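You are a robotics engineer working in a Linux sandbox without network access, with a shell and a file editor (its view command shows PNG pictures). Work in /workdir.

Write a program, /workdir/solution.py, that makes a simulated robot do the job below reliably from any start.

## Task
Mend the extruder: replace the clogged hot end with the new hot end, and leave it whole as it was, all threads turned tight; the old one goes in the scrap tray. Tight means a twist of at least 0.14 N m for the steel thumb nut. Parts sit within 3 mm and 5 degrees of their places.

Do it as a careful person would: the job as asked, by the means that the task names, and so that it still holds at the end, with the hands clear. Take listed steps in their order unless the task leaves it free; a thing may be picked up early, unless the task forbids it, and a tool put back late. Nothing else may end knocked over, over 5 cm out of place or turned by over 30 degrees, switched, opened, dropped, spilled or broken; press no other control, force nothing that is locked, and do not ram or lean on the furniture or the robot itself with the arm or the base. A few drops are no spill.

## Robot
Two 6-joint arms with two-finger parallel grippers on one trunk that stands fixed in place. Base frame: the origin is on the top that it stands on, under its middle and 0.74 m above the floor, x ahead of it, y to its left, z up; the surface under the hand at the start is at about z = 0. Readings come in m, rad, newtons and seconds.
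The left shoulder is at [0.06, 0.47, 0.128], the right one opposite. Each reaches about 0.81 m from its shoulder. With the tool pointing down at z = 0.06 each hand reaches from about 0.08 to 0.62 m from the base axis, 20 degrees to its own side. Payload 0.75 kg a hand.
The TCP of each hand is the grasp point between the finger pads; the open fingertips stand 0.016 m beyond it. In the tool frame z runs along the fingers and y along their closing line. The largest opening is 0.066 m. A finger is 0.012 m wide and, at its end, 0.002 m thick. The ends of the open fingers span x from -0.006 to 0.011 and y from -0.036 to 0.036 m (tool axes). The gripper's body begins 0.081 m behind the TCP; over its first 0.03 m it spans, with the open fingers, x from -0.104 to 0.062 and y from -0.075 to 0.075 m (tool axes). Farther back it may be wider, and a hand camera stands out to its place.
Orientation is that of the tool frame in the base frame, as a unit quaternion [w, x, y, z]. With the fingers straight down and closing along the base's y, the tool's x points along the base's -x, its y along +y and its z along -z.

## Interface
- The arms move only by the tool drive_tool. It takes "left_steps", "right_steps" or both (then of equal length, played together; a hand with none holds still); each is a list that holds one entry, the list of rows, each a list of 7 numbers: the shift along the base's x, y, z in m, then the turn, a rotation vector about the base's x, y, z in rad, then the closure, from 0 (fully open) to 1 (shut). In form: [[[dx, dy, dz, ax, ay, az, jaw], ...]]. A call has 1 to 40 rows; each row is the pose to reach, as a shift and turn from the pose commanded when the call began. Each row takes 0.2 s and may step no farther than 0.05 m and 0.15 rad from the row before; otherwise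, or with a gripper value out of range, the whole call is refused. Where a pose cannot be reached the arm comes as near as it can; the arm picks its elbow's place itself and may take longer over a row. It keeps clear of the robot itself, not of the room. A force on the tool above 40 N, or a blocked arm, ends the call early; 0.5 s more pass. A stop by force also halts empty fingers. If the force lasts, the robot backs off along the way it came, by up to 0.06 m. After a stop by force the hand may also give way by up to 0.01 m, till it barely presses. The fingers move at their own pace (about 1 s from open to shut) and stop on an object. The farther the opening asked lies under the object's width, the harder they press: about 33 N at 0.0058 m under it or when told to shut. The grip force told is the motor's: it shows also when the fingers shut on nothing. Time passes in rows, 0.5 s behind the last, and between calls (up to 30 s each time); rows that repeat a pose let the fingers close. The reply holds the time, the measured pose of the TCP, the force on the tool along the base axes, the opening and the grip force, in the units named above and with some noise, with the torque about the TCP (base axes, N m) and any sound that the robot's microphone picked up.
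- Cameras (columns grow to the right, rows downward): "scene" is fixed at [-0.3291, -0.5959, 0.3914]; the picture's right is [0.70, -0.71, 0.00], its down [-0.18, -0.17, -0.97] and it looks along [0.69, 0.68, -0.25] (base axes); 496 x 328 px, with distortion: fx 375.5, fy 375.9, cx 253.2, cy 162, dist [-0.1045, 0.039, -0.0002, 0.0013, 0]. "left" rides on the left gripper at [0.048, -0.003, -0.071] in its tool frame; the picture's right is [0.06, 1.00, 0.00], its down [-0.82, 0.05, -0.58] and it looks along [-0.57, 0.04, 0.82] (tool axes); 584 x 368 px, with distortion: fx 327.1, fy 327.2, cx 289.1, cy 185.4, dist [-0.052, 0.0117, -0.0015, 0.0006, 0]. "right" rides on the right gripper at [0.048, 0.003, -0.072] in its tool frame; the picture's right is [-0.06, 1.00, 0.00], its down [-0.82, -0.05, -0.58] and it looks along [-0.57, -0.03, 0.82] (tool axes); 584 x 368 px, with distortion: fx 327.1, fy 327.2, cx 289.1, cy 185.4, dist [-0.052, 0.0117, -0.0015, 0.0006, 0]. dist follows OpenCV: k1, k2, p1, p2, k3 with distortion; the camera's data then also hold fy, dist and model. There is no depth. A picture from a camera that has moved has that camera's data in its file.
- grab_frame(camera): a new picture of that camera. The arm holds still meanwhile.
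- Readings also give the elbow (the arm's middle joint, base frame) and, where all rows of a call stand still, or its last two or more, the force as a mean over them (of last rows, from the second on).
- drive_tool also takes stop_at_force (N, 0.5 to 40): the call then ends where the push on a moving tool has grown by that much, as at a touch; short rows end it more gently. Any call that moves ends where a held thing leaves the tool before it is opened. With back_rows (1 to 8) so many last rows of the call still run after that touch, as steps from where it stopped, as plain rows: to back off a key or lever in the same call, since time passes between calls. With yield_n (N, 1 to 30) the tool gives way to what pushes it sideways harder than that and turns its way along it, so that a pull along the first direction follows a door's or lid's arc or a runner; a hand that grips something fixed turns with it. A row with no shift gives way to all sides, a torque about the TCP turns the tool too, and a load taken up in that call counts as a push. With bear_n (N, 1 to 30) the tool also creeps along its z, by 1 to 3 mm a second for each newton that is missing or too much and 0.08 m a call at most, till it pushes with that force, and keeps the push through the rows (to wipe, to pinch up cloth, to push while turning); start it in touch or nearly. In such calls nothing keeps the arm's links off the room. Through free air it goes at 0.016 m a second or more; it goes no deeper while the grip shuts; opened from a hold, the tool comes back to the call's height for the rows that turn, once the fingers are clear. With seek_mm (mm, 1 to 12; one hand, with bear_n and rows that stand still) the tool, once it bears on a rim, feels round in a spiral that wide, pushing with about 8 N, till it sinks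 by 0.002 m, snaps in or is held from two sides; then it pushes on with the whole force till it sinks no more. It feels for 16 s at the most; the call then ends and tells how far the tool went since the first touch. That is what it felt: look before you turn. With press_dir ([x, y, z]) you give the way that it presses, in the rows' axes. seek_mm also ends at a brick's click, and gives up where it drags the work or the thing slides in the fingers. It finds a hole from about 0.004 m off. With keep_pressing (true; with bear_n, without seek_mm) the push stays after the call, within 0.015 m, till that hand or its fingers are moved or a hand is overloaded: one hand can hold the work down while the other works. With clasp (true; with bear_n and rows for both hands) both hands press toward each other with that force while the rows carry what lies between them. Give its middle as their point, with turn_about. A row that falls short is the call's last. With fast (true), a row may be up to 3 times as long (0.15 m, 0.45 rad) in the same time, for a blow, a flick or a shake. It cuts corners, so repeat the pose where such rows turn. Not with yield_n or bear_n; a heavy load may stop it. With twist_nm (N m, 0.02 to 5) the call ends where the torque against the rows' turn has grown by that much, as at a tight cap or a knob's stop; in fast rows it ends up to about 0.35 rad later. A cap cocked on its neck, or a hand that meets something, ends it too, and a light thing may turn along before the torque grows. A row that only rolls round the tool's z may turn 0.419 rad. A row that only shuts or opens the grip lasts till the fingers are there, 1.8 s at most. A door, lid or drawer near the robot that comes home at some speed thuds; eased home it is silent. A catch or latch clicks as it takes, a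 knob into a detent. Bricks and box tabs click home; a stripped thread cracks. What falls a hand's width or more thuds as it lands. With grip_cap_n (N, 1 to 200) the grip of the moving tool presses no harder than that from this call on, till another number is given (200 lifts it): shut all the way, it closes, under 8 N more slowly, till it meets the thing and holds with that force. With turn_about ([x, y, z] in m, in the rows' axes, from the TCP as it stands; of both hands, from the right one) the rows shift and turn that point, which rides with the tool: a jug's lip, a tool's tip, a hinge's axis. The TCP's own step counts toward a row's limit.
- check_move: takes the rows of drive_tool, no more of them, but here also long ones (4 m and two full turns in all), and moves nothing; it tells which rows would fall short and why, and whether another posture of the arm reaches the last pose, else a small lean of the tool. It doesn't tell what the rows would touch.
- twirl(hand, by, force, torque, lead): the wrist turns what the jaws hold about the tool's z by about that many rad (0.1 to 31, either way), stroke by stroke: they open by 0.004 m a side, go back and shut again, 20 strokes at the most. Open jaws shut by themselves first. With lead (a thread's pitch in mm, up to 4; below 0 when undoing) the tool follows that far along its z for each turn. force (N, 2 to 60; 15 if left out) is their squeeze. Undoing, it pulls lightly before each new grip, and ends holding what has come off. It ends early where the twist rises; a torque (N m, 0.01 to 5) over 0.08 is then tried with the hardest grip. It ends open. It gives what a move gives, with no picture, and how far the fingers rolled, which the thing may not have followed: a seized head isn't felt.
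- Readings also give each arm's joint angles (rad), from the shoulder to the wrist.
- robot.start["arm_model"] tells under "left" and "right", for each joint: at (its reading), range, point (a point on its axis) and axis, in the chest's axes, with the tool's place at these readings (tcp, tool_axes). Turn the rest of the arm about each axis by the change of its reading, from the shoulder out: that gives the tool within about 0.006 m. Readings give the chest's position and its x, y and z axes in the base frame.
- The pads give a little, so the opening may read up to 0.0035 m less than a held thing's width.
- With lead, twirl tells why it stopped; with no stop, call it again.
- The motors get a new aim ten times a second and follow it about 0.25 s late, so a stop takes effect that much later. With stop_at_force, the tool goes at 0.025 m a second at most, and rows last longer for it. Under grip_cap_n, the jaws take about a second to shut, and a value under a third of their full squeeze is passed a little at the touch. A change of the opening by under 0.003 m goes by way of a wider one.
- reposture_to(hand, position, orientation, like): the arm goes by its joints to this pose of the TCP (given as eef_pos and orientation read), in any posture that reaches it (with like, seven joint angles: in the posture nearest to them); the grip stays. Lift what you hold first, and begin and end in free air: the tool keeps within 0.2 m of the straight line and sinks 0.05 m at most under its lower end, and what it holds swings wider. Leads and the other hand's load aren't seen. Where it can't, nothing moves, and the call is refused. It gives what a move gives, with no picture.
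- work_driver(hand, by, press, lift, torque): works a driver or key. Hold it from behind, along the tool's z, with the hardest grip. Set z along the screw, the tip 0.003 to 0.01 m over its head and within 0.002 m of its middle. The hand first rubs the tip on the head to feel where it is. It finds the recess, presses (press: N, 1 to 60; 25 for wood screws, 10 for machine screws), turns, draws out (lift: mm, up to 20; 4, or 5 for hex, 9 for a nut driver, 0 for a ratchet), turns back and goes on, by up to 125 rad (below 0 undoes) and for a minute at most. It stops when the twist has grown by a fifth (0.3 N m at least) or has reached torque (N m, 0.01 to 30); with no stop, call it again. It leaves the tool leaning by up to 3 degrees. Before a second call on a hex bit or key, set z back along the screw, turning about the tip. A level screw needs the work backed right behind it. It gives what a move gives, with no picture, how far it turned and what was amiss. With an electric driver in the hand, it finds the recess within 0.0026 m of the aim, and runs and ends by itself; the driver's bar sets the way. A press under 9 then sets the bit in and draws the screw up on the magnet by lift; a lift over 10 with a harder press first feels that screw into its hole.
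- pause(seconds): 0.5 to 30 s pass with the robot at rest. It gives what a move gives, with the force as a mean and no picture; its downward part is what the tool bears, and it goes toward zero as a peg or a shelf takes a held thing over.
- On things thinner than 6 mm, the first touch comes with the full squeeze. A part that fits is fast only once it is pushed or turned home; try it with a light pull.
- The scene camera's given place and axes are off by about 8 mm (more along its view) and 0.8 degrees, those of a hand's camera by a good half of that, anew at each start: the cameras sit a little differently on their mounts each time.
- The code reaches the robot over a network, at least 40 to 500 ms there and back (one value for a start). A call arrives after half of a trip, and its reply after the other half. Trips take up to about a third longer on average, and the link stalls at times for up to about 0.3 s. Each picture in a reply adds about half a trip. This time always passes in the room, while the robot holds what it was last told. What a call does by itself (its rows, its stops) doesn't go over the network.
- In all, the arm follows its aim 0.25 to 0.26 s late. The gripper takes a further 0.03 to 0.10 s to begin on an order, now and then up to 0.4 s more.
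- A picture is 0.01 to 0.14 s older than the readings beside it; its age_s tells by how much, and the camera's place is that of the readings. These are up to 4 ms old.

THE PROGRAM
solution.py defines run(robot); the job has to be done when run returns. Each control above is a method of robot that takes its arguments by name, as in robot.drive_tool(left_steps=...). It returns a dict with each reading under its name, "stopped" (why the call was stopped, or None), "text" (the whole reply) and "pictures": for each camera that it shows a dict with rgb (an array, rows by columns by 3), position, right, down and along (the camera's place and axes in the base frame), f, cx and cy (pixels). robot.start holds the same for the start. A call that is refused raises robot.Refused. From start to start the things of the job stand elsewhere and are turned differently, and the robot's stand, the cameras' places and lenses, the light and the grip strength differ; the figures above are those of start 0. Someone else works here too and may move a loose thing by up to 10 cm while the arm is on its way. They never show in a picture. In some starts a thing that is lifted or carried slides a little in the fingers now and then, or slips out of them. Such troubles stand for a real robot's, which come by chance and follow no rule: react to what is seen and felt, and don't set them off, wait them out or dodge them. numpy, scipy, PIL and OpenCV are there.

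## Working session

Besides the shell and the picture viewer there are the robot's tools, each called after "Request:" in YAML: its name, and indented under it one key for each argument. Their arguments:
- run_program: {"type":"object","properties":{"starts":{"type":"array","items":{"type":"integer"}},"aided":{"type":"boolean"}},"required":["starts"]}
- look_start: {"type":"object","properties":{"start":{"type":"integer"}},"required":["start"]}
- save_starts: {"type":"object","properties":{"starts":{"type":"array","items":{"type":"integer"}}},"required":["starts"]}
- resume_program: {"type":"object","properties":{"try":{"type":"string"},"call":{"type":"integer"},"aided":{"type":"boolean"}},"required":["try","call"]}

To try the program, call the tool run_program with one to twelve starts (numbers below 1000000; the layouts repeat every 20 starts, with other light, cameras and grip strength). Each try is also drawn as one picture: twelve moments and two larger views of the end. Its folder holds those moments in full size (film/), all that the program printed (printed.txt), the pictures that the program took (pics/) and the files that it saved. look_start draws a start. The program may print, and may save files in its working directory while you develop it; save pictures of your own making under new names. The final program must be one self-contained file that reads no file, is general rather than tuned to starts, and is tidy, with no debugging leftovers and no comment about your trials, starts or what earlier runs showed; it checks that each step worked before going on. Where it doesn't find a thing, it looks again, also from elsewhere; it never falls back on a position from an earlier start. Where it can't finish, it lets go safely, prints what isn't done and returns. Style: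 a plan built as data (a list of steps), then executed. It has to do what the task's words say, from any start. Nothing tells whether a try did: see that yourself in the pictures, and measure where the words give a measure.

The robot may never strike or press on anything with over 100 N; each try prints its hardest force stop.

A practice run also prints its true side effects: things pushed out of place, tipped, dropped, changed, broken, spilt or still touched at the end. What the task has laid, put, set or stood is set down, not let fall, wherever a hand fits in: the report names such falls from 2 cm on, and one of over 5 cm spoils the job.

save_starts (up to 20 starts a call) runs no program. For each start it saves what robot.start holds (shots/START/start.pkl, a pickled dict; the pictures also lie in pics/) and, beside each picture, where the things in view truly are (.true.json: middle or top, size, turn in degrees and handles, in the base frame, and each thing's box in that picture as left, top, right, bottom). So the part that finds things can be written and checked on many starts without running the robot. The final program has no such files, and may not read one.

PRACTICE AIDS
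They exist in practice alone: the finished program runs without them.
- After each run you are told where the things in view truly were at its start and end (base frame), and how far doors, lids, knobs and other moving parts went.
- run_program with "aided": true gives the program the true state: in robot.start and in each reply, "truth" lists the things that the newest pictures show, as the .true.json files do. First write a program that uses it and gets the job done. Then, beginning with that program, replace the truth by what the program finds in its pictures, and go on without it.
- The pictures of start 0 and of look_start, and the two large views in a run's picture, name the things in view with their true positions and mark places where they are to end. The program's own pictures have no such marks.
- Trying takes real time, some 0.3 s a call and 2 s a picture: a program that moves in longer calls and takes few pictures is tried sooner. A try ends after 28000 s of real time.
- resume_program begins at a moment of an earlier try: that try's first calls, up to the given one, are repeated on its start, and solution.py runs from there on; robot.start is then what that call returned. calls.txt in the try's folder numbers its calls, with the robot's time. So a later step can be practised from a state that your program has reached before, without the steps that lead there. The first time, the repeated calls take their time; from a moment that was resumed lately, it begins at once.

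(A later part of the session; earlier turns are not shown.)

```bash
cd /workdir && cat src/f_scene.py
```

```text
# ---------------------------------------------------------------- the things on the table

PAD = np.array([2.5, 0.0, 14.0]) * MM          # where the finger pads meet a part, in the tool's frame
DEEP_PAD = np.array([3.4, 0.0, 11.0]) * MM
STAND_MIDDLE = 90 * MM * UP
TURNS = [place_mm(0, 0, 0, yaw) for yaw in range(0, 360, 15)]
CELL = 5 * MM                                  # the table is mapped in cells, 0.6 m to each side of the stand
CELLS = np.moveaxis(np.mgrid[-120:121, -120:121, 0:1][..., 0], 0, -1) * CELL
LYING = place_mm(0, 0, 0, pitch=-82.5)         # a hot end that rests on its collar and its heater


class Grip:
    """A way to hold a part; pose is the tool's, in the part's frame."""

    def __init__(self, point, width, opening, yaw=0, tilt=0, roll=0, pad=PAD, cost=0.0):
        self.pose = place_mm(*point, yaw, tilt) @ pose(axes=DOWN) @ place_mm(0, 0, 0, roll) @ pose(-pad)
        self.width, self.opening, self.cost = width * MM, opening * MM, cost


class Thing:
    """A thing on the table. Its pose is in the stand's frame or, while it is held, in the tool's.

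    It lies on the table as in rest, and it looks nearly the same when it is turned into its twin.
    """

    def __init__(self, name, solids, T=None, rest=np.eye(4), twin=None):
        self.name, self.solids, self.pose, self.found, self.holder = name, solids, T, T is not None, None
        self.points = cloud(solids, 4 * MM)
        self.box = np.array([self.points.min(0), self.points.max(0)])
        self.middle, self.twin, extent = self.box.mean(0), twin, self.box[1] - self.box[0]
        self.length = extent * (np.arange(3) == extent.argmax())
        self.rest = shifted(rest, -carry(rest, self.points)[:, 2].min() * UP)

    def guesses(self):
        """Where to look for it: poses with their deviations, the likeliest first."""
        poses = [self.pose] if self.twin is None else [self.pose, self.pose @ self.twin]
        return [(T, spread([4, 4, 1.5], [2, 2, 4])) for T in poses]

    def where(self):
        return self.pose if self.holder is None else self.holder.tool() @ self.pose

    def near_seat(self):
        return False

    def centre(self):
        return carry(self.where(), self.middle)

    def gap(self, points, reach=0.1):
        """About how far each point is from the thing, up to the reach."""
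        local = carry(inverse(self.where()), points)
        near = np.maximum(self.box[0] - local, local - self.box[1]).max(1) < reach
        gaps = np.full(len(points), np.inf)
        if near.any():
            gaps[near] = np.min([solid.gap(local[near]) for solid in self.solids], 0)
        return np.minimum(gaps, reach)


class Part(Thing):
    """A part of the extruder. It is free of its seat once it has risen by the given height.

    It can be put on in its grips; the spare grips serve to get it out of a tight spot.
    """

    def __init__(self, name, solids, seat, rise, grips, spare_grips, round_=False, in_hand=None, **more):
        super().__init__(name, solids, **more)
        self.in_hand, self.seat, self.rise, self.round = in_hand or solids, seat, rise * MM, round_
        self.grips, self.spare_grips, self.grip = grips, spare_grips, None

    def guesses(self):
        if not self.near_seat():
            return super().guesses()
        level = pose(max(self.off_seat()[2], 0.0) * UP, rot(self.round * heading(self.pose[:3, 0]) * UP))
        return [(self.seat @ level, spread([0.6, 0.6, 3], 1))] + super().guesses()[:1]

    def turned(self, T):
        """The poses that look the same as T and that it may be gripped in."""
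        return [T @ turn for turn in TURNS] if self.round else [T]

    def off_seat(self):
        """Shift and turn from the seat to the part; the turn of a round one about its axis doesn't count."""
        T = self.where()
        return np.r_[T[:3, 3] - self.seat[:3, 3], np.cross(UP, T[:3, 2])] if self.round else between(self.seat, T)

    def headroom(self, T):
        """How far above the pose T it is brought before it is lowered there."""
        return self.rise + 15 * MM if norm(T[:3, 3] - self.seat[:3, 3]) < 10 * MM else 42 * MM

    def swing(self):
        """How far the held part has turned out of its grip."""
        return norm(rotvec((self.grip.pose @ self.pose)[:3, :3]))

    def near_seat(self):
        return norm(self.off_seat()[:2]) < 6 * MM and -6 * MM < self.off_seat()[2] < self.rise


def leaning(point, width, opening, yaws):
    return [Grip(point, width, opening, yaw, tilt, cost=abs(tilt) / 15 + abs(point[1]) / 20) for yaw in yaws for tilt in (0, -18, 18, -35, 35)]


def nut_part(name, stud):
    return Part(name, NUT, place_mm(*stud, 98), STUD_TOP - 98, [Grip((0, 0, 4), 18.5, 32)],
                leaning((0, 0, 7), 18.5, 30, [0]), True)


def motor_part(name):
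    return Part(name, MOTOR, place_mm(0, 0, 92), STUD_TOP - 92, [Grip((10, 0, 27), 34, 50, yaw) for yaw in (0, 180)],
                leaning((10, 0, 31), 34, 48, (0, 180)), twin=place_mm(2, 0, 0, 180))


def plate_part(name):
    return Part(name, PLATE, place_mm(-2, 0, 80), STUD_TOP - 80, [Grip((0, 0, 5), 53.5, 66, yaw) for yaw in (90, 270)],
                [grip for y in (0, -35, 35) for grip in leaning((0, y, 7.5), 53.5, 66, (90, 270))], twin=place_mm(0, 0, 0, 180))


def hot_end_part(name, solids, in_hand=None):
    grips = [Grip((0, 0, 14.5), 11, 21, tilt=tilt, pad=DEEP_PAD, cost=abs(tilt - 60) / 10) for tilt in (65, 57, 49)]
    spare = [Grip((0, 0, z), width, width + 11, yaw, tilt, roll, (PAD + DEEP_PAD) / 2, cost + abs(tilt - 83) / 40)
             for z, width, cost in ((-12, 17, 0), (12.5, 11, 0.7), (-43, 14.5, 1.0))
             for yaw in (0, 7.5) for tilt in (83, 63, 103) for roll in (0, 180)]
    return Part(name, solids, place_mm(*SOCKET, 80), 59.5, grips, spare, True, in_hand, rest=LYING)


def seen_as(material, views):
    """The cells of the table where any of the views shows this material."""
    return np.any([(suits > 0.6) & seen for suits, seen in (view.shows(CELLS, material) for view in views)], 0)


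class Scene:
    """What is known of the hands and of the things around them."""

    def __init__(self, robot):
        self.robot, self.calibration = robot, Calibration()
        self.hands = [Hand(robot, side, self.calibration) for side in ("right", "left")]
        self.parts = {part.name: part for part in (
            nut_part("right nut", STUDS[0]), nut_part("left nut", STUDS[1]), motor_part("motor unit"), plate_part("clamp plate"),
            hot_end_part("clogged hot end", OLD_HOT_END), hot_end_part("new hot end", NEW_HOT_END, SHADED_HOT_END))}
        self.stand, self.rack, self.tray = Thing("stand", STAND), Thing("rack", RACK), Thing("tray", TRAY)
        self.wall = Thing("wall", WALL)
        self.own = [Thing("trunk", TRUNK), Thing("foot of an arm", ARM_FOOT), Thing("foot of an arm", ARM_FOOT)]
        self.things = [self.stand, self.rack, self.tray, *self.parts.values(), *self.own, self.wall]
        self.untouched, self.room, self.caution = True, None, 1.0

    def bodies(self, view, but=()):
        """The known bodies that this view may show."""
        bodies = [(fingers(view.opening, margin=1.5), view.tool)]
        for thing in self.things:
            if thing.found and thing not in but:
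                bodies.append((thing.solids, view.tool @ thing.pose if thing.holder is view.hand else thing.where()))
        return bodies

    # Sightings that tell where the hand truly is

    def sight_fingers(self, view):
        """Learns from the fingers' edges how the camera sits on the hand; tells whether they were found."""
        camera, centre = partial(view.hand.camera_on_tool, view.tool), view.tool[:3, 3]
        doubt = self.calibration.doubt(camera, centre)
        fit = fit_edges([(view, [])], [(fingers(view.opening, FINGER), view.tool)], centre, doubt + spread(1, 0.2),
                        doubt[:3].max() > MM)
        #DEV note('fingers', view.hand.side, mmdeg(fit.twist), round(fit.share, 2), fit.count)
        found = fit.share > 0.7 and fit.count > 200
        if found:
            self.calibration.learn(camera, inverse(fit.motion) @ view.pose, fit, spread(0.3, 0.2))
            view.hand.place(view)
        return found

    def stand_fit(self, view, T, deviation):
        """Fits the stand near the pose T, together with the parts on it as long as none has been touched."""
        bodies = [(STAND, T)] + [(part.solids, T @ part.seat) for part in self.built()]
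        others = self.bodies(view, [self.stand] + self.built())
        return fit_edges([(view, others)], bodies, carry(T, STAND_MIDDLE), deviation, deviation[:2].max() > 2.5 * MM)

    def built(self):
        return [part for part in self.parts.values() if self.untouched and part.name != "new hot end"]

    def sight_stand(self, view, guess=None):
        """Learns from the stand's edges where the camera truly was; tells whether they were found."""
        camera = partial(view.hand.camera_on_arm, view.q)
        if guess is None:
            guess, deviation = np.eye(4), 2 * self.calibration.doubt(camera, STAND_MIDDLE) + spread(1.5, 0.7)
        else:
            deviation = spread(2, 1)
        view.pose, view.tool = inverse(guess) @ view.pose, inverse(guess) @ view.tool
        fit = self.stand_fit(view, np.eye(4), deviation)
        #DEV note('stand', view.hand.side, mmdeg(fit.twist), 'sd', mmdeg(np.sqrt(np.diag(fit.covariance))), round(fit.share, 2), fit.count)
        found = fit.share > 0.55 and fit.count > 70
        if found:
            self.calibration.learn(camera, inverse(fit.motion) @ view.pose, fit, spread(0.15, 0.08))
        view.hand.place(view)
        return found

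    def spot_extruder(self, view):
        """The stand's pose as this view has it, found from the blue knob on the motor unit, or None."""
        knob = carry(self.parts["motor unit"].seat, np.array(KNOB) * MM)
        best, found = 0, None
        for pixels in blobs((view.suits[BLUE] > 0.5) & view.valid, 12):
            at = view.on_level(pixels.mean(0), knob[2])
            width = np.sqrt(len(pixels)) * norm(at - view.pose[:3, 3]) / view.f
            if not 4 * MM < width < 13 * MM:
                continue
            for turn in np.array([0, 25, -25]) * DEG:
                T = pose(at - rot(turn * UP) @ knob, rot(turn * UP))
                fit = self.stand_fit(view, T, spread([3, 3, 12], [4, 4, 6]))
                #DEV note('  knob', at.round(3), round(width / MM, 1), turn, mmdeg(fit.twist), round(fit.share, 2), fit.count)
                if fit.share > 0.55 and fit.count > max(best, 120):
                    best, found = fit.count, fit.motion @ T
                    break
        return found

    # Finding things

    def take_frame(self, T):
        """Makes the frame of the stand, which stands at T, the frame of the job."""
        base = inverse(T) @ self.calibration.base()
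        self.calibration.state[-3:] = [base[0, 3], base[1, 3], heading(base[:3, 0])]
        self.stand.pose, self.stand.found = np.eye(4), True
        for part in self.built():
            part.pose, part.found = part.seat, True
        self.place_robot()

    def place_robot(self):
        """Puts the trunk and the feet of the arms where the calibration now has them."""
        for thing, place in zip(self.own, [np.zeros(3)] + [hand.chain.points[0] * [1, 1, 0] for hand in self.hands]):
            thing.pose, thing.found = self.calibration.base() @ pose(place), True

    def map_table(self, views):
        """Notes how far the bare table reaches round each cell; the wall stands where it ends."""
        bare = cv2.morphologyEx(seen_as(TABLE, views).astype(np.uint8), cv2.MORPH_OPEN, np.ones((3, 3), np.uint8))
        self.room = cv2.distanceTransform(bare, cv2.DIST_L2, 5) * CELL
        if self.wall.pose is None:
            self.wall.pose = pose([CELLS[bare.sum(1) > 10, 0, 0].max(), 0, 0])

    def spot_leaflet(self, views):
        """Finds the leaflet's foot, the longest straight line where paper begins behind the stand."""
        bare = self.room > 0
        rim = CELLS[seen_as(WHITE, views) & ~bare & np.roll(bare, 2, 0)]
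        best = 40
        for yaw in range(-35, 36):
            T = place_mm(0, 0, 0, yaw)
            depth, along, _ = carry(inverse(T), rim).T
            for front in np.arange(0.04, 0.33, 3 * MM):
                near = (np.abs(depth - front - CELL) < CELL) & (rim[:, 0] < 0.36)
                if near.sum() > best:
                    best, foot = near.sum(), T @ pose([front, np.median(along[near]), 0])
        if best > 40:
            along = np.arange(-LEAFLET_WIDTH, LEAFLET_WIDTH, 5.0)
            free = along[self.room_at(carry(foot, np.outer(along, [0, MM, 0]) + [0.02, 0, 0])) > 1.5 * CELL]
            ends = [max(free[free < 0], default=along[0]), min(free[free > 0], default=along[-1])]
            self.things.append(Thing("leaflet", leaflet(ends), foot))
            #DEV note('leaflet', best, show(inverse(self.calibration.base()) @ foot @ place_mm(96.5, np.mean(ends), 0)), np.diff(ends))

    def blind_spots(self):
        """Patches of the table, the nearest first, that neither were seen bare nor have a known thing on them."""
        cells = CELLS.reshape(-1, 3) + 2 * MM * UP
        clear = np.min([thing.gap(cells, reach=0.02) for thing in self.things if thing.found and not thing.holder], 0)
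        unknown = (clear.reshape(self.room.shape) > CELL) & (self.room == 0)
        unknown = cv2.morphologyEx(unknown.astype(np.uint8), cv2.MORPH_OPEN, np.ones((2, 2), np.uint8))
        patches = [CELLS[patch[:, 1], patch[:, 0]] for patch in blobs(unknown, 8, 40) if len(patch) < 900]
        return sorted(patches, key=lambda patch: norm(patch.mean(0)))

    def room_at(self, points):
        index = np.clip(np.rint(points[:, :2] / CELL).astype(int) + len(CELLS) // 2, 0, len(CELLS) - 1)
        return self.room[index[:, 0], index[:, 1]]

    def strangers(self, view, but):
        """The patches of this view that the known things don't explain, each with the height of what is under it."""
        y, x = np.mgrid[0:view.size[1]:2, 0:view.size[0]:2]
        pixels = np.c_[x.ravel(), y.ravel()]
        depth, material = view.cast(pixels, self.bodies(view, but) + [(TABLE_TOP, np.eye(4))])
        heights = (view.pose[2, 3] + view.rays(pixels)[:, 2] * np.minimum(depth, 2.0)).reshape(x.shape)
        odd = (view.suits[material.reshape(x.shape), y, x] < 0.25) & view.valid[y, x]
        odd = cv2.morphologyEx(odd.astype(np.uint8), cv2.MORPH_OPEN, np.ones((3, 3), np.uint8))
        odd = cv2.morphologyEx(odd, cv2.MORPH_CLOSE, np.ones((3, 3), np.uint8))
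        return [(patch * 2, np.median(heights[patch[:, 1], patch[:, 0]])) for patch in blobs(odd, 25)]

    def likeness(self, view, thing, T, others):
        """How well the colours in the view suit the thing at this pose, and how much of it is in sight."""
        pixels = view.project(carry(T, thing.points[::1 + len(thing.points) // 250]))
        depth, material = view.cast(pixels, [(thing.in_hand if thing.holder else thing.solids, T)])
        x, y, seen = view.lookup(pixels)
        hit = np.isfinite(depth) & (material != HIDDEN)
        seen = seen & hit & (view.cast(pixels, others)[0] > depth - 3 * MM)
        suits = np.where(material == ANY, 1 - view.suits[TABLE, y, x], view.suits[material, y, x])
        heater = suits[seen & (material == HEATER)]
        if seen.sum() <= 10 or thing.holder and len(heater) > 8 and heater.mean() < 0.3:
            return 0.0, 0.0
        return suits[seen].mean(), seen.sum() / hit.sum()

    def match(self, view, thing, T, deviation):
        """How many edge points show the thing near T (0 if it isn't there), and its pose.

        For a held part the deviation is about the pads, along the tool's axes.
        """
        frame, solids = (inverse(view.tool), thing.in_hand) if thing.holder else (np.eye(4), thing.solids)
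        local, others = copy(view), self.bodies(view, [thing])
        local.pose = frame @ view.pose
        hiding = [(body, frame @ B) for body, B in others]

        def fitted(start):
            centre = PAD if thing.holder else carry(start, thing.middle)
            fit = fit_edges([(local, hiding)], [(solids, frame @ start)], centre, deviation)
            return fit, inverse(frame) @ fit.motion @ frame @ start

        fit, T = fitted(T)
        along = T[:3, :3] @ unit(thing.length)
        if not thing.holder and fit.count >= 20 and 0.3 < fit.share < 0.75 and along @ fit.covariance[:3, :3] @ along > MM ** 2:
            # Only its long edges match, so it may lie farther along them.
            for other, shown in [fitted(T @ pose(part * thing.length)) for part in (-0.1, 0.1, -0.2, 0.2, -0.3, 0.3)]:
                if other.share > fit.share + 0.05 and other.count > 0.8 * fit.count:
                    fit, T = other, shown
        alike = self.likeness(view, thing, T, others)[0]
        #DEV note('match', thing.name, getattr(view, 'n', ''), mmdeg(fit.twist), 'sd', mmdeg(np.sqrt(np.diag(fit.covariance))), 'share %.2f' % fit.share, fit.count, 'alike %.2f' % alike)
        return fit.count * (fit.share > 0.45 and fit.count >= 20 and alike > (0.45 if thing.holder else 0.6)), T

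    def locate(self, view, thing):
        """Finds the thing near where it was; tells whether it is there."""
        best = 0
        for guess, deviation in thing.guesses():
            count, T = self.match(view, thing, guess, deviation)
            if count > best * (1.25 if thing.near_seat() else 1.0):
                best, thing.pose = count, T
        return best > 0

    def search(self, views, thing):
        """Looks for the thing anywhere in these views; tells whether it was found."""
        guesses, size = [], np.sqrt(np.prod(np.sort(thing.box[1] - thing.box[0])[1:]))
        materials = np.unique(np.hstack([solid.material for solid in thing.solids]))
        anchors = [thing.middle + part * thing.length for part in ((0, 0.2, -0.2) if thing.length[2] else (0,))]
        for view in views:
            others = self.bodies(view, [thing])
            for pixels, level in self.strangers(view, [thing]):
                middle = pixels.mean(0)
                away = norm(view.on_level(middle, level + thing.middle[2]) - view.pose[:3, 3])
                colours = view.suits[materials[materials < ANY]][:, pixels[:, 1], pixels[:, 0]].max(0).mean()
                if away > 0.5 or colours < 0.3 or not 0.4 < 2 * np.sqrt(len(pixels)) * away / view.f / size < 1.6:
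                    continue
                tried = []
                for T, anchor in ((turn @ thing.rest, anchor) for turn in TURNS for anchor in anchors):
                    centre = carry(T, anchor)
                    T = shifted(T, view.on_level(middle, level + centre[2]) - centre)
                    alike, shown = self.likeness(view, thing, T, others)
                    tried.append((alike * np.sqrt(shown) - 0.4 * away, view, T))
                guesses += sorted(tried, key=lambda guess: -guess[0])[:2]
        for score, view, T in sorted((guess for guess in guesses if guess[0] > 0.25), key=lambda guess: -guess[0])[:8]:
            #DEV note('guess', thing.name, view.n, round(score, 2), show(T))
            count, T = self.match(view, thing, T, spread([size * 80 + 3, size * 80 + 3, 3], [3, 3, 9]))
            if count:
                thing.pose, thing.found = T, True
                if thing.twin is not None:
                    self.locate(view, thing)
                return True
        return False
```

```bash
cd /workdir && cat src/g_way.py src/h_looking.py
```

```text
# ---------------------------------------------------------------- finding room for the hands

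BACK = pose([0, 0, -45 * MM])                  # from a grip to where the hand looks at the part first
SIGHT = unit([-0.42, 0, 1])                    # a line from the camera, in the tool's axes, that the fingers leave free
WIDE_BERTH = 15 * MM
CLUTTER = 65 * MM                              # how high an unknown thing on the table is taken to be


@lru_cache(None)
def gripper_points(opening_mm):
    """Points on the gripper, in the tool's frame, and how far each has to keep from things."""
    h = opening_mm / 2
    boxes = [((-27, 27), (-76, 76), (-115, -81)), ((-38, 31), (-23, 23), (-160, -92)),
             ((-114, -35), (-23, 23), (-140, -94)), ((25, 64), (-11, 11), (-96, -66)),
             ((-28, 27), (h + 4, h + 30), (-81, -40)), ((-28, 27), (-h - 30, -h - 4), (-81, -40))]
    points = np.vstack([cloud(fingers(opening_mm * MM)[::2], 3 * MM), cloud([board(*box, HIDDEN) for box in boxes], 9 * MM)])
    return points, np.clip(0.11 * (15 * MM - points[:, 2]), 0, 9 * MM) + 1.5 * MM


def clearance(scene, hand, q, opening, but=(), berth=0.0):
    """The room round the arm and its load at these joint angles, as a multiple of what is needed."""
    tool, (shoulder, elbow, wrist) = hand.tool(q), hand.skeleton(q)
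    points, margins = gripper_points(round(opening / MM))
    if hand.load and hand.load not in but:
        load = carry(hand.load.pose, hand.load.points[::3])
        points, margins = np.vstack([points, load]), np.r_[margins, np.full(len(load), 1.5 * MM)]
    points = carry(tool, points)
    upper = elbow - shoulder
    along = np.clip((points - shoulder) @ upper / (upper @ upper), 0, 1)
    gaps = np.minimum(np.linalg.norm(points - shoulder - along[:, None] * upper, axis=1) - 45 * MM, points[:, 2])
    bones = np.vstack([np.linspace(elbow, wrist, 8), np.linspace(wrist, carry(tool, [0, 0, -0.17]), 2)])
    gaps, thickness = np.r_[gaps, bones[:, 2] - 45 * MM], np.r_[np.zeros(len(points)), np.full(len(bones), 45 * MM)]
    points, margins = np.vstack([points, bones]), np.r_[margins, np.full(len(bones), 8 * MM)]
    for thing in scene.things:
        if thing.pose is not None and thing.holder is None and thing not in but:
            gaps = np.minimum(gaps, thing.gap(points, reach=thickness + 35 * MM) - thickness)
    if berth and scene.room is not None:
        gaps = np.minimum(gaps, np.maximum(points[:, 2] - CLUTTER, scene.room_at(points)))
    return float((gaps / (scene.caution * margins + berth)).min())


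def route(scene, hand, goal):
    """Joint angles that lead up, across and down to the goal, no higher than needed; or None."""
    def room(q, berth=0.0):
        return clearance(scene, hand, q, hand.opening, berth=berth)

    def leg(q, level, inward):
        T = hand.tool(q)
        rise = max(level - T[2, 3], 0.0)
        towards = unit((hand.skeleton(q)[0] - T[:3, 3]) * [1, 1, 0])
        path = hand.line(shifted(T, rise * (UP + inward * towards)), q, 15 * MM) if rise else []
        least = min(1.0, room(q) - 0.2) if path else None
        return [q] + path if path is not None and all(room(p) >= least for p in path) else None

    lowest = min(hand.tool()[2, 3], hand.tool(goal)[2, 3])
    for inward, berth in ((0, WIDE_BERTH), (0.7, WIDE_BERTH), (0, WIDE_BERTH / 3), (-0.7, WIDE_BERTH / 3)):
        for level in np.arange(lowest, max(lowest, 0.33) + 0.01, 0.025):
            up, down = leg(hand.q, level, inward), leg(goal, level, inward)
            if not (up and down):
                break
            far = norm(hand.tool(up[-1])[:3, 3] - hand.tool(down[-1])[:3, 3])
            across = np.linspace(up[-1], down[-1], 2 + int(max(far / 0.02, np.abs(down[-1] - up[-1]).max() / 0.12)))
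            if all(room(q, berth) >= 1 for q in across):
                return up[1:] + list(across[1:]) + down[-2::-1]
    return None


def has_way(scene, hand, T):
    goal = hand.joints(T)
    return goal is not None and route(scene, hand, goal) is not None


def travel(scene, hand, T):
    """Takes the hand to the pose T, after the other one has made way."""
    for other in scene.hands:
        if other is not hand:
            park(scene, other)
    goal = hand.joints(T)
    path = None if goal is None else route(scene, hand, goal)
    #DEV note('travel', hand.side, show(T)[:3], None if path is None else (len(path), round(max(hand.tool(q)[2, 3] for q in path), 3)))
    if path is None:
        raise Trouble("there is no free way for the " + hand.side + " hand")
    hand.follow(path)


def overhead(scene, hand, x, y, z, yaw=0):
    """A pose with the fingers down, in the base frame and mirrored for the right hand."""
    return scene.calibration.base() @ place_mm(x, hand.outward * y, z, hand.outward * yaw) @ pose(axes=DOWN)


def park(scene, hand):
    if not hand.parked:
        path = route(scene, hand, hand.joints(overhead(scene, hand, 250, 400, 310)))
        if path is None:
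            raise Trouble("the " + hand.side + " hand cannot make way")
        hand.follow(path)
        hand.parked = True


def strain(hand, q):
    """How awkward a posture is: far out, close in, or near the wrist's stops."""
    shoulder, _, wrist = hand.skeleton(q)
    reach = norm(wrist - shoulder)
    return (2 * reach + 25 * max(reach - 0.53, 0) + 15 * max(0.25 - reach, 0) + 0.2 * abs(q[3])
            + 3 * max(0.7 - q[4], q[4] - 2.0, 0) + 2 * max(abs(q[5]) - 2.6, 0) + 8 * max(0.15 - hand.chain.ease(q), 0))


def stance(scene, hand, part, T, grip, held=None):
    """What it costs to have the part at T in this grip, to come and go; infinite where there is no room."""
    T = shifted(T, -min(carry(T, part.points)[:, 2].min(), 0.0) * UP)
    tool = T @ grip.pose if held is None else shifted(T @ inverse(held), 3 * MM * UP)
    q = hand.joints(tool) if tool[2, 2] < -0.3 else None
    if q is None:
        return np.inf
    rooms = []
    above = shifted(tool, part.headroom(T) * UP)
    for other, opening in ((tool, grip.opening), (tool @ BACK, FULL_OPENING), (above, grip.opening)):
        near = hand.joints(other, q)
        rooms.append(0 if near is None else clearance(scene, hand, near, opening, [part]))
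        if rooms[-1] < 1:
            return np.inf
    turn = 0.0 if held is None else np.abs(q - hand.q)[3:].sum()
    return grip.cost + strain(hand, q) + 0.1 * turn + 4 * abs(tool[2, 1]) - sum(min(room, 2.5) for room in rooms) / 2


def onward_costs(scene, part, grips, ends):
    """For each hand and grip, the least cost of the poses where the part may go; these may be None for any."""
    return {(hand, grip): 0.0 if ends is None else min((stance(scene, hand, part, T, grip) for T in ends), default=np.inf)
            for hand in scene.hands for grip in grips}


def best_grip(scene, part, at, onward, fewest=1):
    """The best way to take the part from there: a hand, the part's pose and a grip. None if there are too few."""
    choices = [(cost + stance(scene, hand, part, T, grip), hand, T, grip)
               for (hand, grip), cost in onward.items() if cost < np.inf for T in part.turned(at)]
    choices = [choice[1:] for choice in sorted(choices, key=lambda choice: choice[0]) if choice[0] < np.inf]
    tried = []
    for hand, T, grip in choices if len(choices) >= fewest else []:
        tried.append(hand)
        if tried.count(hand) <= 5 and has_way(scene, hand, T @ grip.pose @ BACK):
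            return hand, T, grip
    return None


def best_place(scene, part, poses, enough=60):
    """Of the first of these poses that the held part can be brought to, the one that suits best."""
    choices = ((stance(scene, part.holder, part, T, part.grip, part.pose), T) for T in poses)
    choices = (choice for choice in choices if choice[0] < np.inf)
    for _ in range(4):
        for _, T in sorted(islice(choices, enough), key=lambda choice: choice[0])[:4]:
            if has_way(scene, part.holder, shifted(T, part.headroom(T) * UP) @ inverse(part.pose)):
                return T
    raise Trouble("there is no room to put the " + part.name)


def free_spots(scene, part, hand):
    """Poses for the part on the bare table, out of the way of the other work; the handiest come first."""
    half = norm(part.box[1] - part.box[0]) / 2
    cells = CELLS[::4, ::4][scene.room[::4, ::4] > 25 * MM]
    reach = np.linalg.norm((cells - hand.skeleton(hand.q)[0])[:, :2], axis=1)
    cells, reach = cells[(reach > 0.2) & (reach < 0.5)], reach[(reach > 0.2) & (reach < 0.5)]
    costs = np.linalg.norm(cells, axis=1) + 0.8 * np.abs(reach - 0.36)
    others = [thing for thing in scene.things if thing.pose is not None and thing is not part]
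    for thing in others:
        wanted = half + (70 if thing is scene.stand or thing.name == "new hot end" else 45) * MM
        away = KDTree(carry(thing.where(), thing.points)[:, :2]).query(cells[:, :2], distance_upper_bound=wanted)[0]
        costs += 4 * np.maximum(wanted - away, 0)
    for cell in cells[np.argsort(costs)][:400]:
        for T in (turn @ part.rest for turn in TURNS[::2]):
            T = shifted(T, (cell - carry(T, part.middle)) * [1, 1, 0])
            points = carry(T, part.points[::5])
            if scene.room_at(points).min() > 15 * MM and min(thing.gap(points).min() for thing in others) > 28 * MM:
                yield T


def places_in_tray(scene, part):
    """Poses for a hot end that lies on the floor of the tray."""
    for x, y in ((0, 0), (22, 0), (-22, 0), (0, 18), (0, -18)):
        for T in (turn @ part.rest for turn in TURNS):
            T = shifted(T, np.array([x, y, 4]) * MM - carry(T, part.middle) * [1, 1, 0])
            if (np.abs(carry(T, part.points)[:, :2]).max(0) < np.array([64, 44]) * MM).all():
                yield scene.tray.pose @ T


def viewpoint(target, yaw, pitch, distance, hand):
    """The tool's pose from which its camera sees the target, in front of the fingertips."""
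    axes = place_mm(0, 0, 0, yaw, pitch)[:3, :3] @ DOWN
    return pose(target - axes @ (hand.mount()[:3, 3] + distance * SIGHT), axes)


def viewpoints(scene, points, distance, but=()):
    """The hands and poses from which these points are best seen, the best first."""
    choices = []
    for hand in scene.hands:
        for yaw, pitch in ((yaw, pitch) for yaw in range(0, 360, 45) for pitch in (0, 15, -20)):
            T = viewpoint(points.mean(0), yaw, pitch, distance, hand)
            q = hand.joints(T)
            if q is not None and clearance(scene, hand, q, FULL_OPENING, berth=WIDE_BERTH) >= 1:
                view = hand.imagine(q)
                shown = view.in_sight(points, scene.bodies(view, but)).mean()
                choices.append((strain(hand, q) - 6 * shown + 0.05 * np.abs(q - hand.q).sum() + 0.4 * hand.parked, hand, T))
    return [choice[1:] for choice in sorted(choices, key=lambda choice: choice[0])]

# ---------------------------------------------------------------- looking around

SWEEP = [(130, 40, 0), (110, 260, 0), (240, 260, 0), (270, 390, -90), (280, 160, -90), (160, 150, -135),
         (220, 270, 180)]                                                     # x, y and yaw of the hand, high up
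ROUND_THE_STAND = [(0, 0, 230), (-45, -15, 230), (-90, -20, 230), (-90, 0, 200), (-125, -10, 200), (-60, 0, 190),
                   (-20, -25, 190), (35, 0, 190), (-70, -30, 190), (-10, 0, 165)]    # yaw, pitch and distance


def look_from(scene, hand, T):
    """A view from this pose with the fingers open, or None if the hand can't get there."""
    if not has_way(scene, hand, T):
        return None
    travel(scene, hand, T)
    hand.set_opening(FULL_OPENING)
    return hand.look()


def sweep(scene, hand):
    """Views of this hand's side of the table, one after the other."""
    for x, y, yaw in SWEEP:
        view = look_from(scene, hand, overhead(scene, hand, x, y, 285, yaw))
        if view:
            yield view


def circle(scene, hand, farther=0.0):
    """Views of the stand from several sides."""
    for yaw, pitch, distance in ROUND_THE_STAND:
        T = viewpoint(STAND_MIDDLE, hand.outward * yaw, pitch, distance * MM + farther, hand)
        view = look_from(scene, hand, T)
        if view:
            yield view


def find_extruder(scene):
    """Finds the stand, whose frame is the frame of the job from then on."""
    for view in (view for hand in scene.hands for view in sweep(scene, hand)):
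        scene.sight_fingers(view)
        T = scene.spot_extruder(view)
        if T is not None:
            scene.take_frame(T)
            scene.sight_stand(view, T)
            return
    raise Trouble("the extruder is not in sight")


def calibrate(scene, side):
    """Learns how this hand truly stands, from its own fingers and from the stand."""
    hand = scene.hands[side == "left"]
    for view in circle(scene, hand, 50 * MM):
        if scene.sight_fingers(view):
            T = scene.spot_extruder(view)
            if T is not None and scene.sight_stand(view, T):
                break
    else:
        raise Trouble("the " + side + " camera doesn't show the fingers and the extruder")
    if sum(scene.sight_fingers(view) & scene.sight_stand(view) for view in circle(scene, hand)) < 2:
        raise Trouble("the " + side + " hand has too few views of the extruder")
    scene.place_robot()


def survey(scene):
    """Maps the bare table and finds what stands on it."""
    views = [view for hand in scene.hands[::-1] for view in sweep(scene, hand)]
    scene.map_table(views)
    if not any(thing.name == "leaflet" for thing in scene.things):
        scene.spot_leaflet(views)
    for thing in (scene.rack, scene.tray, scene.parts["new hot end"]):
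        scene.search(views, thing)
    for thing in (scene.tray, scene.parts["new hot end"]):
        if not thing.found:
            find(scene, thing)


def watch(scene, points, distance, count, but=()):
    """Views of these points from so many sides, one after the other."""
    used = []
    for hand, T in viewpoints(scene, points, distance, but):
        if len(used) < count and all(T[:3, 0] @ axis < 0.5 for axis in used):
            view = look_from(scene, hand, T)
            if view:
                used.append(T[:3, 0])
                yield view


def spot(scene, view, thing):
    """Finds the thing in this view, near where it was or else anywhere; tells whether it is there."""
    thing.found = scene.locate(view, thing) or scene.search([view], thing)
    return thing.found


def check_on(scene, hand, part):
    """Looks at the part that lies before this hand; tells whether it is there."""
    hand.set_opening(FULL_OPENING)
    view = hand.look()
    if part.near_seat():
        scene.sight_stand(view)
    return spot(scene, view, part)


def find(scene, thing):
    """Looks for a thing where it last was, then all over the table, then into the corners."""
    thing.found = False
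    if thing.pose is not None:
        points = carry(thing.pose, thing.points[::1 + len(thing.points) // 60])
        for view in watch(scene, points, 0.24, 2, [thing]):
            scene.sight_stand(view)
            if spot(scene, view, thing):
                return
        views = []
        for view in (view for hand in sorted(scene.hands, key=lambda hand: hand.parked) for view in sweep(scene, hand)):
            views.append(view)
            if scene.search([view], thing):
                return
        scene.map_table(views)
    for patch in scene.blind_spots()[:12]:
        if any(scene.search([view], thing) for view in watch(scene, patch + 10 * MM * UP, 0.24, 2, [thing])):
            return
    raise Trouble("the " + thing.name + " is not in sight")


def look_in_hand(scene, part, view=None):
    """Finds how the part lies in the fingers, where it may have slid or swung; tells whether it was seen."""
    view, best = view or part.holder.look(), (0, None)
    slid, swung = spread([4, 1.5, 4], [2, 4, 2]), spread([1, 0.5, 1], [5, 8, 5])
    for swings, doubts in (((0, -7, 7), [spread([2, 1, 2], [2, 4, 2])]), ((0, -12, 12, -26, 26, -40, 40, -54, 54), [slid, swung])):
        for swing in swings:
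            T = view.tool @ nudge(spread(0, [0, swing, 0]), PAD) @ part.pose
            for doubt in doubts:
                count, T = scene.match(view, part, T, doubt)
            if count > 1.15 * best[0]:
                best = count, T
        if best[0]:
            part.pose = inverse(view.tool) @ best[1]
            #DEV note('in hand', part.name, mmdeg(between(inverse(part.grip.pose), part.pose)))
            return True
    return False
```

```bash
cd /workdir && cat src/i_steps.py
```

```text
# ---------------------------------------------------------------- taking and putting

NEARBY = [(0, 0), (0, 0), (1.3, 0), (-1.3, 0), (0, 1.3), (0, -1.3), (1.8, 1.8), (-1.8, -1.8), (1.8, -1.8), (-1.8, 1.8)]


def close_on(hand, part, grip):
    hand.set_opening(0)
    if abs(hand.opening - grip.width) > 3 * MM:
        raise Trouble("the fingers haven't got the " + part.name)


def take_hold(hand, part, grip):
    part.pose, part.holder, part.grip, hand.load = inverse(hand.tool()) @ part.pose, hand, grip, part


def slide_to(hand, T, enough):
    """Moves the held part up or down its seat toward the tool's pose T, and eases it sideways wherever it sticks.

    Tells whether it came near enough.
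    """
    back = np.sign(hand.tool()[2, 3] - T[2, 3]) * MM
    for shift in NEARBY[1:] * 2:
        goal = shifted(T, 1.5 * MM * np.r_[shift, 0])
        if any(shift):
            hand.straight(shifted(goal, (hand.tool()[2, 3] + back - goal[2, 3]) * UP), free=False)
        if hand.creep(goal, 8.5 * MM, 5 * MM) < enough:
            return True
        #DEV note('sticks', shift)
    return False


def reach_for(scene, part, onward):
    """Brings a hand before the part and looks at it, till it lies still there; gives the hand and the grip."""
    for _ in range(5):
        if not part.found:
            find(scene, part)
        choice = best_grip(scene, part, part.pose, onward)
        if choice is None:
            return None
        hand, part.pose, grip = choice
        #DEV note('best grip', part.name, hand.side, show(part.pose @ grip.pose))
        before = part.pose @ grip.pose
        travel(scene, hand, before @ BACK)
        if check_on(scene, hand, part) and norm(between(before, part.pose @ grip.pose) / spread(7, 10)) < 1:
            return hand, grip
    raise Trouble("the " + part.name + " is not where it was seen")


def pick_up(scene, part, onward):
    """Grips the part and lifts it clear; tells whether there was room for a hand."""
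    choice = reach_for(scene, part, onward)
    if choice is None:
        return False
    hand, grip = choice
    T, rise = part.pose @ grip.pose, part.rise + 8 * MM if part.near_seat() else 22 * MM
    hand.set_opening(grip.opening)
    hand.settle(T @ BACK, PAD, 1.5 * MM, 3)
    if hand.creep(T @ pose([0, 0, -4 * MM]), 6 * MM) > 7 * MM:
        raise Trouble("the fingers met something beside the " + part.name)
    hand.settle(T, PAD, 0.7 * MM, 5)
    close_on(hand, part, grip)
    take_hold(hand, part, grip)
    above = shifted(hand.tool(), rise * UP)
    if not slide_to(hand, above, 8 * MM):
        slide_to(hand, shifted(T, -9 * MM * UP), 12.5 * MM)
        release(scene, part)
        raise Trouble("the " + part.name + " sticks")
    hand.straight(above)
    look_in_hand(scene, part)
    return True


def back_off(hand, opening):
    hand.set_opening(opening)
    hand.straight(hand.tool() @ BACK)


def release(scene, part):
    """Lets go of the part where it rests, draws back and checks that it is still there."""
    hand = part.holder
    hand.relax()
    hand.let_go()
    back_off(hand, part.grip.opening)
    if not check_on(scene, hand, part):
        find(scene, part)


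def set_down(scene, part, T):
    """Lowers the held part to the pose T, till it rests there with a light push, and lets go."""
    hand = part.holder
    travel(scene, hand, shifted(T, 18 * MM * UP) @ inverse(part.pose))
    look_in_hand(scene, part)
    hand.settle(shifted(T, 6 * MM * UP) @ inverse(part.pose), PAD, 2 * MM, 2)
    left = hand.creep(shifted(T, -7 * MM * UP) @ inverse(part.pose), 4.5 * MM, 4 * MM)
    #DEV note('set down', part.name, 'height', round(left / MM - 7, 1))
    if left > 16 * MM:
        raise Trouble("the " + part.name + " doesn't come to rest where it should")
    release(scene, part)


def set_aside(scene, part):
    set_down(scene, part, best_place(scene, part, free_spots(scene, part, part.holder), 16))


def fetch(scene, part, ends):
    """Ends with the part in a grip that suits one of these poses; if need be, it is first moved to a free spot."""
    for _ in range(4):
        onward = onward_costs(scene, part, part.grips, ends)
        if not (part.holder or pick_up(scene, part, onward)
                or pick_up(scene, part, onward_costs(scene, part, part.spare_grips, None))):
            part.found = False
            break
        if ends is None or part.grip in part.grips and part.swing() < 12 * DEG and any(
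                stance(scene, part.holder, part, T, part.grip, part.pose) < np.inf for T in ends):
            return
        spots = (T for T in free_spots(scene, part, part.holder) if best_grip(scene, part, T, onward, 6 if part.round else 1))
        set_down(scene, part, best_place(scene, part, spots, 6))
    raise Trouble("no hand can get at the " + part.name)


def enter(scene, part, seat, depth):
    """Brings the held part over its seat and lets the studs or the hole take it, by up to this depth."""
    hand, entry, held = part.holder, part.box[0, 2] * UP, part.pose
    arms = carry(held, part.points) - PAD
    dip = np.linalg.norm(arms[:, ::2], axis=1).max() + (arms @ held[:3, 2]).min()     # were it to swing on the way

    def over(height, shift=(0, 0)):
        return shifted(seat, np.r_[shift, 0] * MM + (part.rise + height) * UP) @ inverse(part.pose)

    def look_again():
        view = hand.look()
        scene.sight_stand(view)
        if not look_in_hand(scene, part, view):
            set_aside(scene, part)
            raise Trouble("the " + part.name + " doesn't lie right in the fingers")
        if norm(np.cross(held[:3, 2], part.pose[:3, 2])) > 7 * DEG:
            raise Trouble("the " + part.name + " has swung in the fingers")

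    travel(scene, hand, over(16 * MM + 0.7 * dip))
    look_again()
    hand.settle(over(8 * MM), carry(part.pose, entry), 1.5 * MM)
    for shift in NEARBY:
        look_again()
        hand.settle(over(3 * MM, shift), carry(part.pose, entry), 0.4 * MM)
        hand.lean(seat[2, 3] + part.rise - depth - part.where()[2, 3])
        #DEV note('enter', part.name, shift, mmdeg(part.off_seat()))
        if part.off_seat()[2] < part.rise - 3 * MM:
            return
        hand.lean(depth)
        hand.straight(over(7 * MM))
    raise Trouble("the " + part.name + " doesn't find its seat")


def seated(part):
    off = part.off_seat()
    #DEV note('off seat', part.name, mmdeg(off))
    return part.found and not part.holder and norm(off[:3]) < 2.2 * MM and norm(off[3:]) < 3.5 * DEG


# ---------------------------------------------------------------- the nuts

STROKE = 5.4                   # rad; nearly all that the wrist can roll
PITCH = 0.7 * MM
BESIDE_MOTOR = 25.5 * MM       # the opening at which the fingers pass between a nut and the motor
SNUG = 0.11                    # N m; a twist that tells that the nut is down
FIRM = (0.24, 0.22, 0.2, 0.18, 0.16)    # N m; the job asks for 0.14, and the most that the fingers can give is taken


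def round_nut(hand, part, height, roll):
    """The tool's pose with the pads round a nut at this height over its seat, and the wrist rolled so far."""
    T = shifted(part.seat, height * UP) @ part.grips[0].pose
    q = hand.joints(T) if hand.joints(T) is not None else hand.joints(T @ place_mm(0, 0, 0, 90))
    if q is None:
        return None
    yaw = heading(hand.tool(q)[:3, 0]) - heading(T[:3, 0]) + q[5] - roll
    return shifted(part.seat, height * UP) @ pose(axes=rot(yaw * UP)) @ part.grips[0].pose


def nut_hand(scene, part):
    """The hand that reaches this nut's stud with the least strain."""
    def cost(hand):
        T = round_nut(hand, part, 30 * MM, 0.0)
        q = None if T is None else hand.joints(T)
        return np.inf if q is None else strain(hand, q)
    return min(scene.hands, key=cost)


def come_to_nut(scene, part, roll):
    """Puts the open fingers round a nut that is on its stud; gives the hand and the nut's height."""
    hand = nut_hand(scene, part)
    travel(scene, hand, round_nut(hand, part, 38 * MM, roll))
    if not (check_on(scene, hand, part) and part.near_seat()):
        raise Trouble("the " + part.name + " is not seen on its stud")
    height = max(part.off_seat()[2], 0.0) if part.off_seat()[2] > 1.2 * MM else 0.0
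    hand.set_opening(BESIDE_MOTOR)
    hand.settle(round_nut(hand, part, height + 13 * MM, roll), PAD, 0.8 * MM, 6)
    if hand.creep(round_nut(hand, part, height + 2 * MM, roll)) > 5 * MM:
        raise Trouble("the fingers met something beside the " + part.name)
    hand.settle(round_nut(hand, part, height, roll), PAD, 0.7 * MM, 4)
    return hand, height


def grip_again(hand, part, height, roll):
    """Opens the fingers a little, rolls the wrist back and grips the nut anew."""
    hand.set_opening(BESIDE_MOTOR)
    if norm((carry(hand.tool(), PAD) - part.seat[:3, 3])[:2]) > 1.8 * MM:
        hand.settle(round_nut(hand, part, height + 2 * MM, hand.q[5]), PAD, MM, 3)
    hand.spin(hand.aim[5] - roll, PAD)
    hand.settle(round_nut(hand, part, height, roll), PAD, 1.3 * MM, 4)
    close_on(hand, part, part.grips[0])


def comes_off(hand):
    """Whether the nut in the fingers follows a light pull; if not, the pull is taken back."""
    aim = hand.aim
    behind = hand.lean(8 * MM)
    #DEV note('pull', round(behind / MM, 1))
    if behind > 5 * MM:
        hand.send([aim])
    return behind <= 5 * MM


def unscrew(scene, part):
    """Turns the nut off its stud, and ends holding it."""
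    hand, height = come_to_nut(scene, part, STROKE / 2)
    close_on(hand, part, part.grips[0])
    scene.untouched = False
    for _ in range(16):
        rise = PITCH * STROKE / (2 * np.pi) * (height < 4.2 * MM)
        hand.spin(STROKE, PAD, rise)
        height += rise
        part.pose = shifted(part.seat, height * UP)
        if height > 3.8 * MM and comes_off(hand):
            grip = part.grips[0]
            part.pose = hand.tool() @ inverse(grip.pose)
            take_hold(hand, part, grip)
            hand.straight(shifted(hand.tool(), 16 * MM * UP))
            if not look_in_hand(scene, part):
                raise Trouble("the " + part.name + " doesn't lie right in the fingers")
            return
        grip_again(hand, part, height, STROKE / 2)
    raise Trouble("the " + part.name + " doesn't come off")


def start_thread(scene, part):
    """Sets the held nut on its stud and turns it till the thread has taken it; gives the hand."""
    hand = part.holder
    wanted = round_nut(hand, part, 20 * MM, -STROKE / 2) @ part.pose
    enter(scene, part, part.seat @ pose(axes=rot(heading(wanted[:3, 0]) * UP)), 9 * MM)
    middle, height = part.pose[:3, 3], part.off_seat()[2]
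    hand.let_go()
    for _ in range(4):
        hand.spin(-STROKE, middle, -PITCH)
        if not comes_off(hand):
            hand.relax()
            return hand
        hand.lean(-9 * MM)
        hand.relax()
        grip_again(hand, part, height, -STROKE / 2)
        middle = PAD
    raise Trouble("the thread doesn't take the " + part.name)


def turn_till(hand, part, height, angle, twist, step=0.38):
    """Grips the nut anew and turns it on by up to this angle; tells whether it resisted with this twist."""
    grip_again(hand, part, height, -STROKE / 2)
    resisted = not hand.spin(-angle, PAD, -PITCH * angle / (2 * np.pi) * (height > 0), step, twist_nm=twist)
    #DEV note('turn', part.name, angle, twist, resisted, round(hand.q[5] + STROKE / 2, 2), hand.opening)
    hand.relax()
    return resisted and hand.opening > part.grips[0].width - 1.2 * MM


def screw_down(hand, part, height):
    """Runs the nut down its thread and makes it tight; tells whether a firm twist was reached twice over."""
    part.pose = part.seat
    for twist in FIRM:
        for _ in range(12):
            if turn_till(hand, part, height, STROKE, SNUG):
                break
            height = max(height - PITCH * STROKE / (2 * np.pi), 0.0)
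        else:
            return False
        height = 0.0
        if turn_till(hand, part, height, 1.0, twist) and turn_till(hand, part, height, 1.0, twist, 0.2):
            #DEV note('tightened', part.name, twist)
            return True
    return False


# ---------------------------------------------------------------- the steps of the job

def off_the_extruder(part):
    return part.found and not part.holder and part.centre()[2] < 45 * MM and norm(part.centre()[:2]) > 50 * MM


def take_off_nut(scene, name):
    part = scene.parts[name]
    if not part.found:
        find(scene, part)
    if not part.holder and part.near_seat():
        unscrew(scene, part)
    take_off(scene, name)


def take_off(scene, name):
    part = scene.parts[name]
    if not part.found:
        find(scene, part)
    if not off_the_extruder(part):
        fetch(scene, part, None)
        set_aside(scene, part)
    if not off_the_extruder(part):
        raise Trouble("the " + name + " is not on the table")


def in_tray(scene, part):
    local = carry(inverse(scene.tray.pose) @ part.where(), part.points)
    return part.found and not part.holder and (np.abs(local).max(0) < np.array([78, 58, 45]) * MM).all()


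def scrap(scene, name):
    part = scene.parts[name]
    if not part.found:
        find(scene, part)
    if not part.holder:
        find(scene, scene.tray)
    if not in_tray(scene, part):
        fetch(scene, part, list(places_in_tray(scene, part)))
        for _ in range(3):
            T, before = best_place(scene, part, places_in_tray(scene, part)), scene.tray.pose
            travel(scene, part.holder, shifted(T, part.headroom(T) * UP) @ inverse(part.pose))
            if not spot(scene, part.holder.look(), scene.tray):
                raise Trouble("the tray is not where it was")
            if norm(between(before, scene.tray.pose) / spread(8, 8)) < 1:
                break
        set_down(scene, part, best_place(scene, part, places_in_tray(scene, part)))
    if not in_tray(scene, part):
        raise Trouble("the " + name + " is not in the tray")


def put_on(scene, name):
    part = scene.parts[name]
    if not part.found:
        find(scene, part)
    if not seated(part):
        fetch(scene, part, part.turned(part.seat))
        seat = best_place(scene, part, part.turned(part.seat))
        enter(scene, part, seat, 8 * MM)
        if not slide_to(part.holder, shifted(seat, -9 * MM * UP) @ inverse(part.pose), 12.5 * MM):
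            raise Trouble("the " + name + " sticks above its seat")
        release(scene, part)
    if not seated(part):
        raise Trouble("the " + name + " doesn't sit right")
    part.pose = part.seat


def put_on_nut(scene, name):
    part = scene.parts[name]
    if not part.found:
        find(scene, part)
    if not part.holder and part.near_seat():
        hand, height = come_to_nut(scene, part, -STROKE / 2)
    else:
        fetch(scene, part, part.turned(part.seat)[::6])
        hand, height = start_thread(scene, part), 3.5 * MM
    tight = screw_down(hand, part, height)
    back_off(hand, BESIDE_MOTOR)
    if not (check_on(scene, hand, part) and seated(part)):
        raise Trouble("the " + name + " is not down on the motor unit")
    if not tight:
        raise Trouble("the " + name + " is not tight")
    part.pose = part.seat


def clear_hands(scene):
    for hand in scene.hands:
        park(scene, hand)


PLAN = [("find the extruder", find_extruder),
        ("calibrate the right hand", calibrate, "right"),
        ("calibrate the left hand", calibrate, "left"),
        ("find the tray and the new hot end", survey),
        ("take off the right nut", take_off_nut, "right nut"),
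        ("take off the left nut", take_off_nut, "left nut"),
        ("take off the motor unit", take_off, "motor unit"),
        ("take off the clamp plate", take_off, "clamp plate"),
        ("lay the clogged hot end in the scrap tray", scrap, "clogged hot end"),
        ("put in the new hot end", put_on, "new hot end"),
        ("put on the clamp plate", put_on, "clamp plate"),
        ("put on the motor unit", put_on, "motor unit"),
        ("screw on the right nut", put_on_nut, "right nut"),
        ("screw on the left nut", put_on_nut, "left nut"),
        ("take the hands away", clear_hands)]
CAUTION = (1, 1, 0.7, 0.7, 0.5, 0.5, 0.35)     # the share of its usual margins that the hand keeps in each attempt at a step


def get_clear(scene):
    """After trouble, lifts a held part off whatever it touches, and draws empty fingers back."""
    for hand in scene.hands:
        if hand.parked:
            continue
        hand.relax()
        part = hand.load
        if part:
            rise = part.rise + 10 * MM - part.off_seat()[2] if part.near_seat() else 15 * MM
            if slide_to(hand, shifted(hand.tool(), rise * UP), 8 * MM):
                continue
            hand.relax()
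            hand.let_go().found = False
        if clearance(scene, hand, hand.q, hand.opening, berth=WIDE_BERTH) < 1 or hand.closure == 1:
            back_off(hand, min(max(hand.opening + 7 * MM * (hand.closure == 1), BESIDE_MOTOR), FULL_OPENING))


def safely(action, *arguments):
    """Runs the action; gives what went wrong, or None."""
    try:
        action(*arguments)
    except Exception as trouble:
        #DEV report(action, trouble, arguments[0].robot.n)
        return str(trouble)
    return None


def empty_hands(scene):
    for hand in scene.hands:
        if hand.load:
            set_aside(scene, hand.load)


def run(robot):
    #DEV robot = Tape(robot)
    scene = Scene(robot)
    for number, (title, action, *arguments) in enumerate(PLAN):
        #DEV note('=====', title, robot.n); keep(scene, number)
        for attempt, scene.caution in enumerate(CAUTION):
            trouble = safely(action, scene, *arguments)
            if trouble is None:
                break
            if safely(get_clear, scene):
                safely(get_clear, scene)
            if attempt >= 2 and attempt % 2 == 0:
                safely(empty_hands, scene)
        else:
            for hand in scene.hands:
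                safely(park, scene, hand)
            print("Stopped, because " + trouble + ". Not done: " + "; ".join(step[0] for step in PLAN[number:]) + ".")
            return
    print("The extruder is mended.")
```

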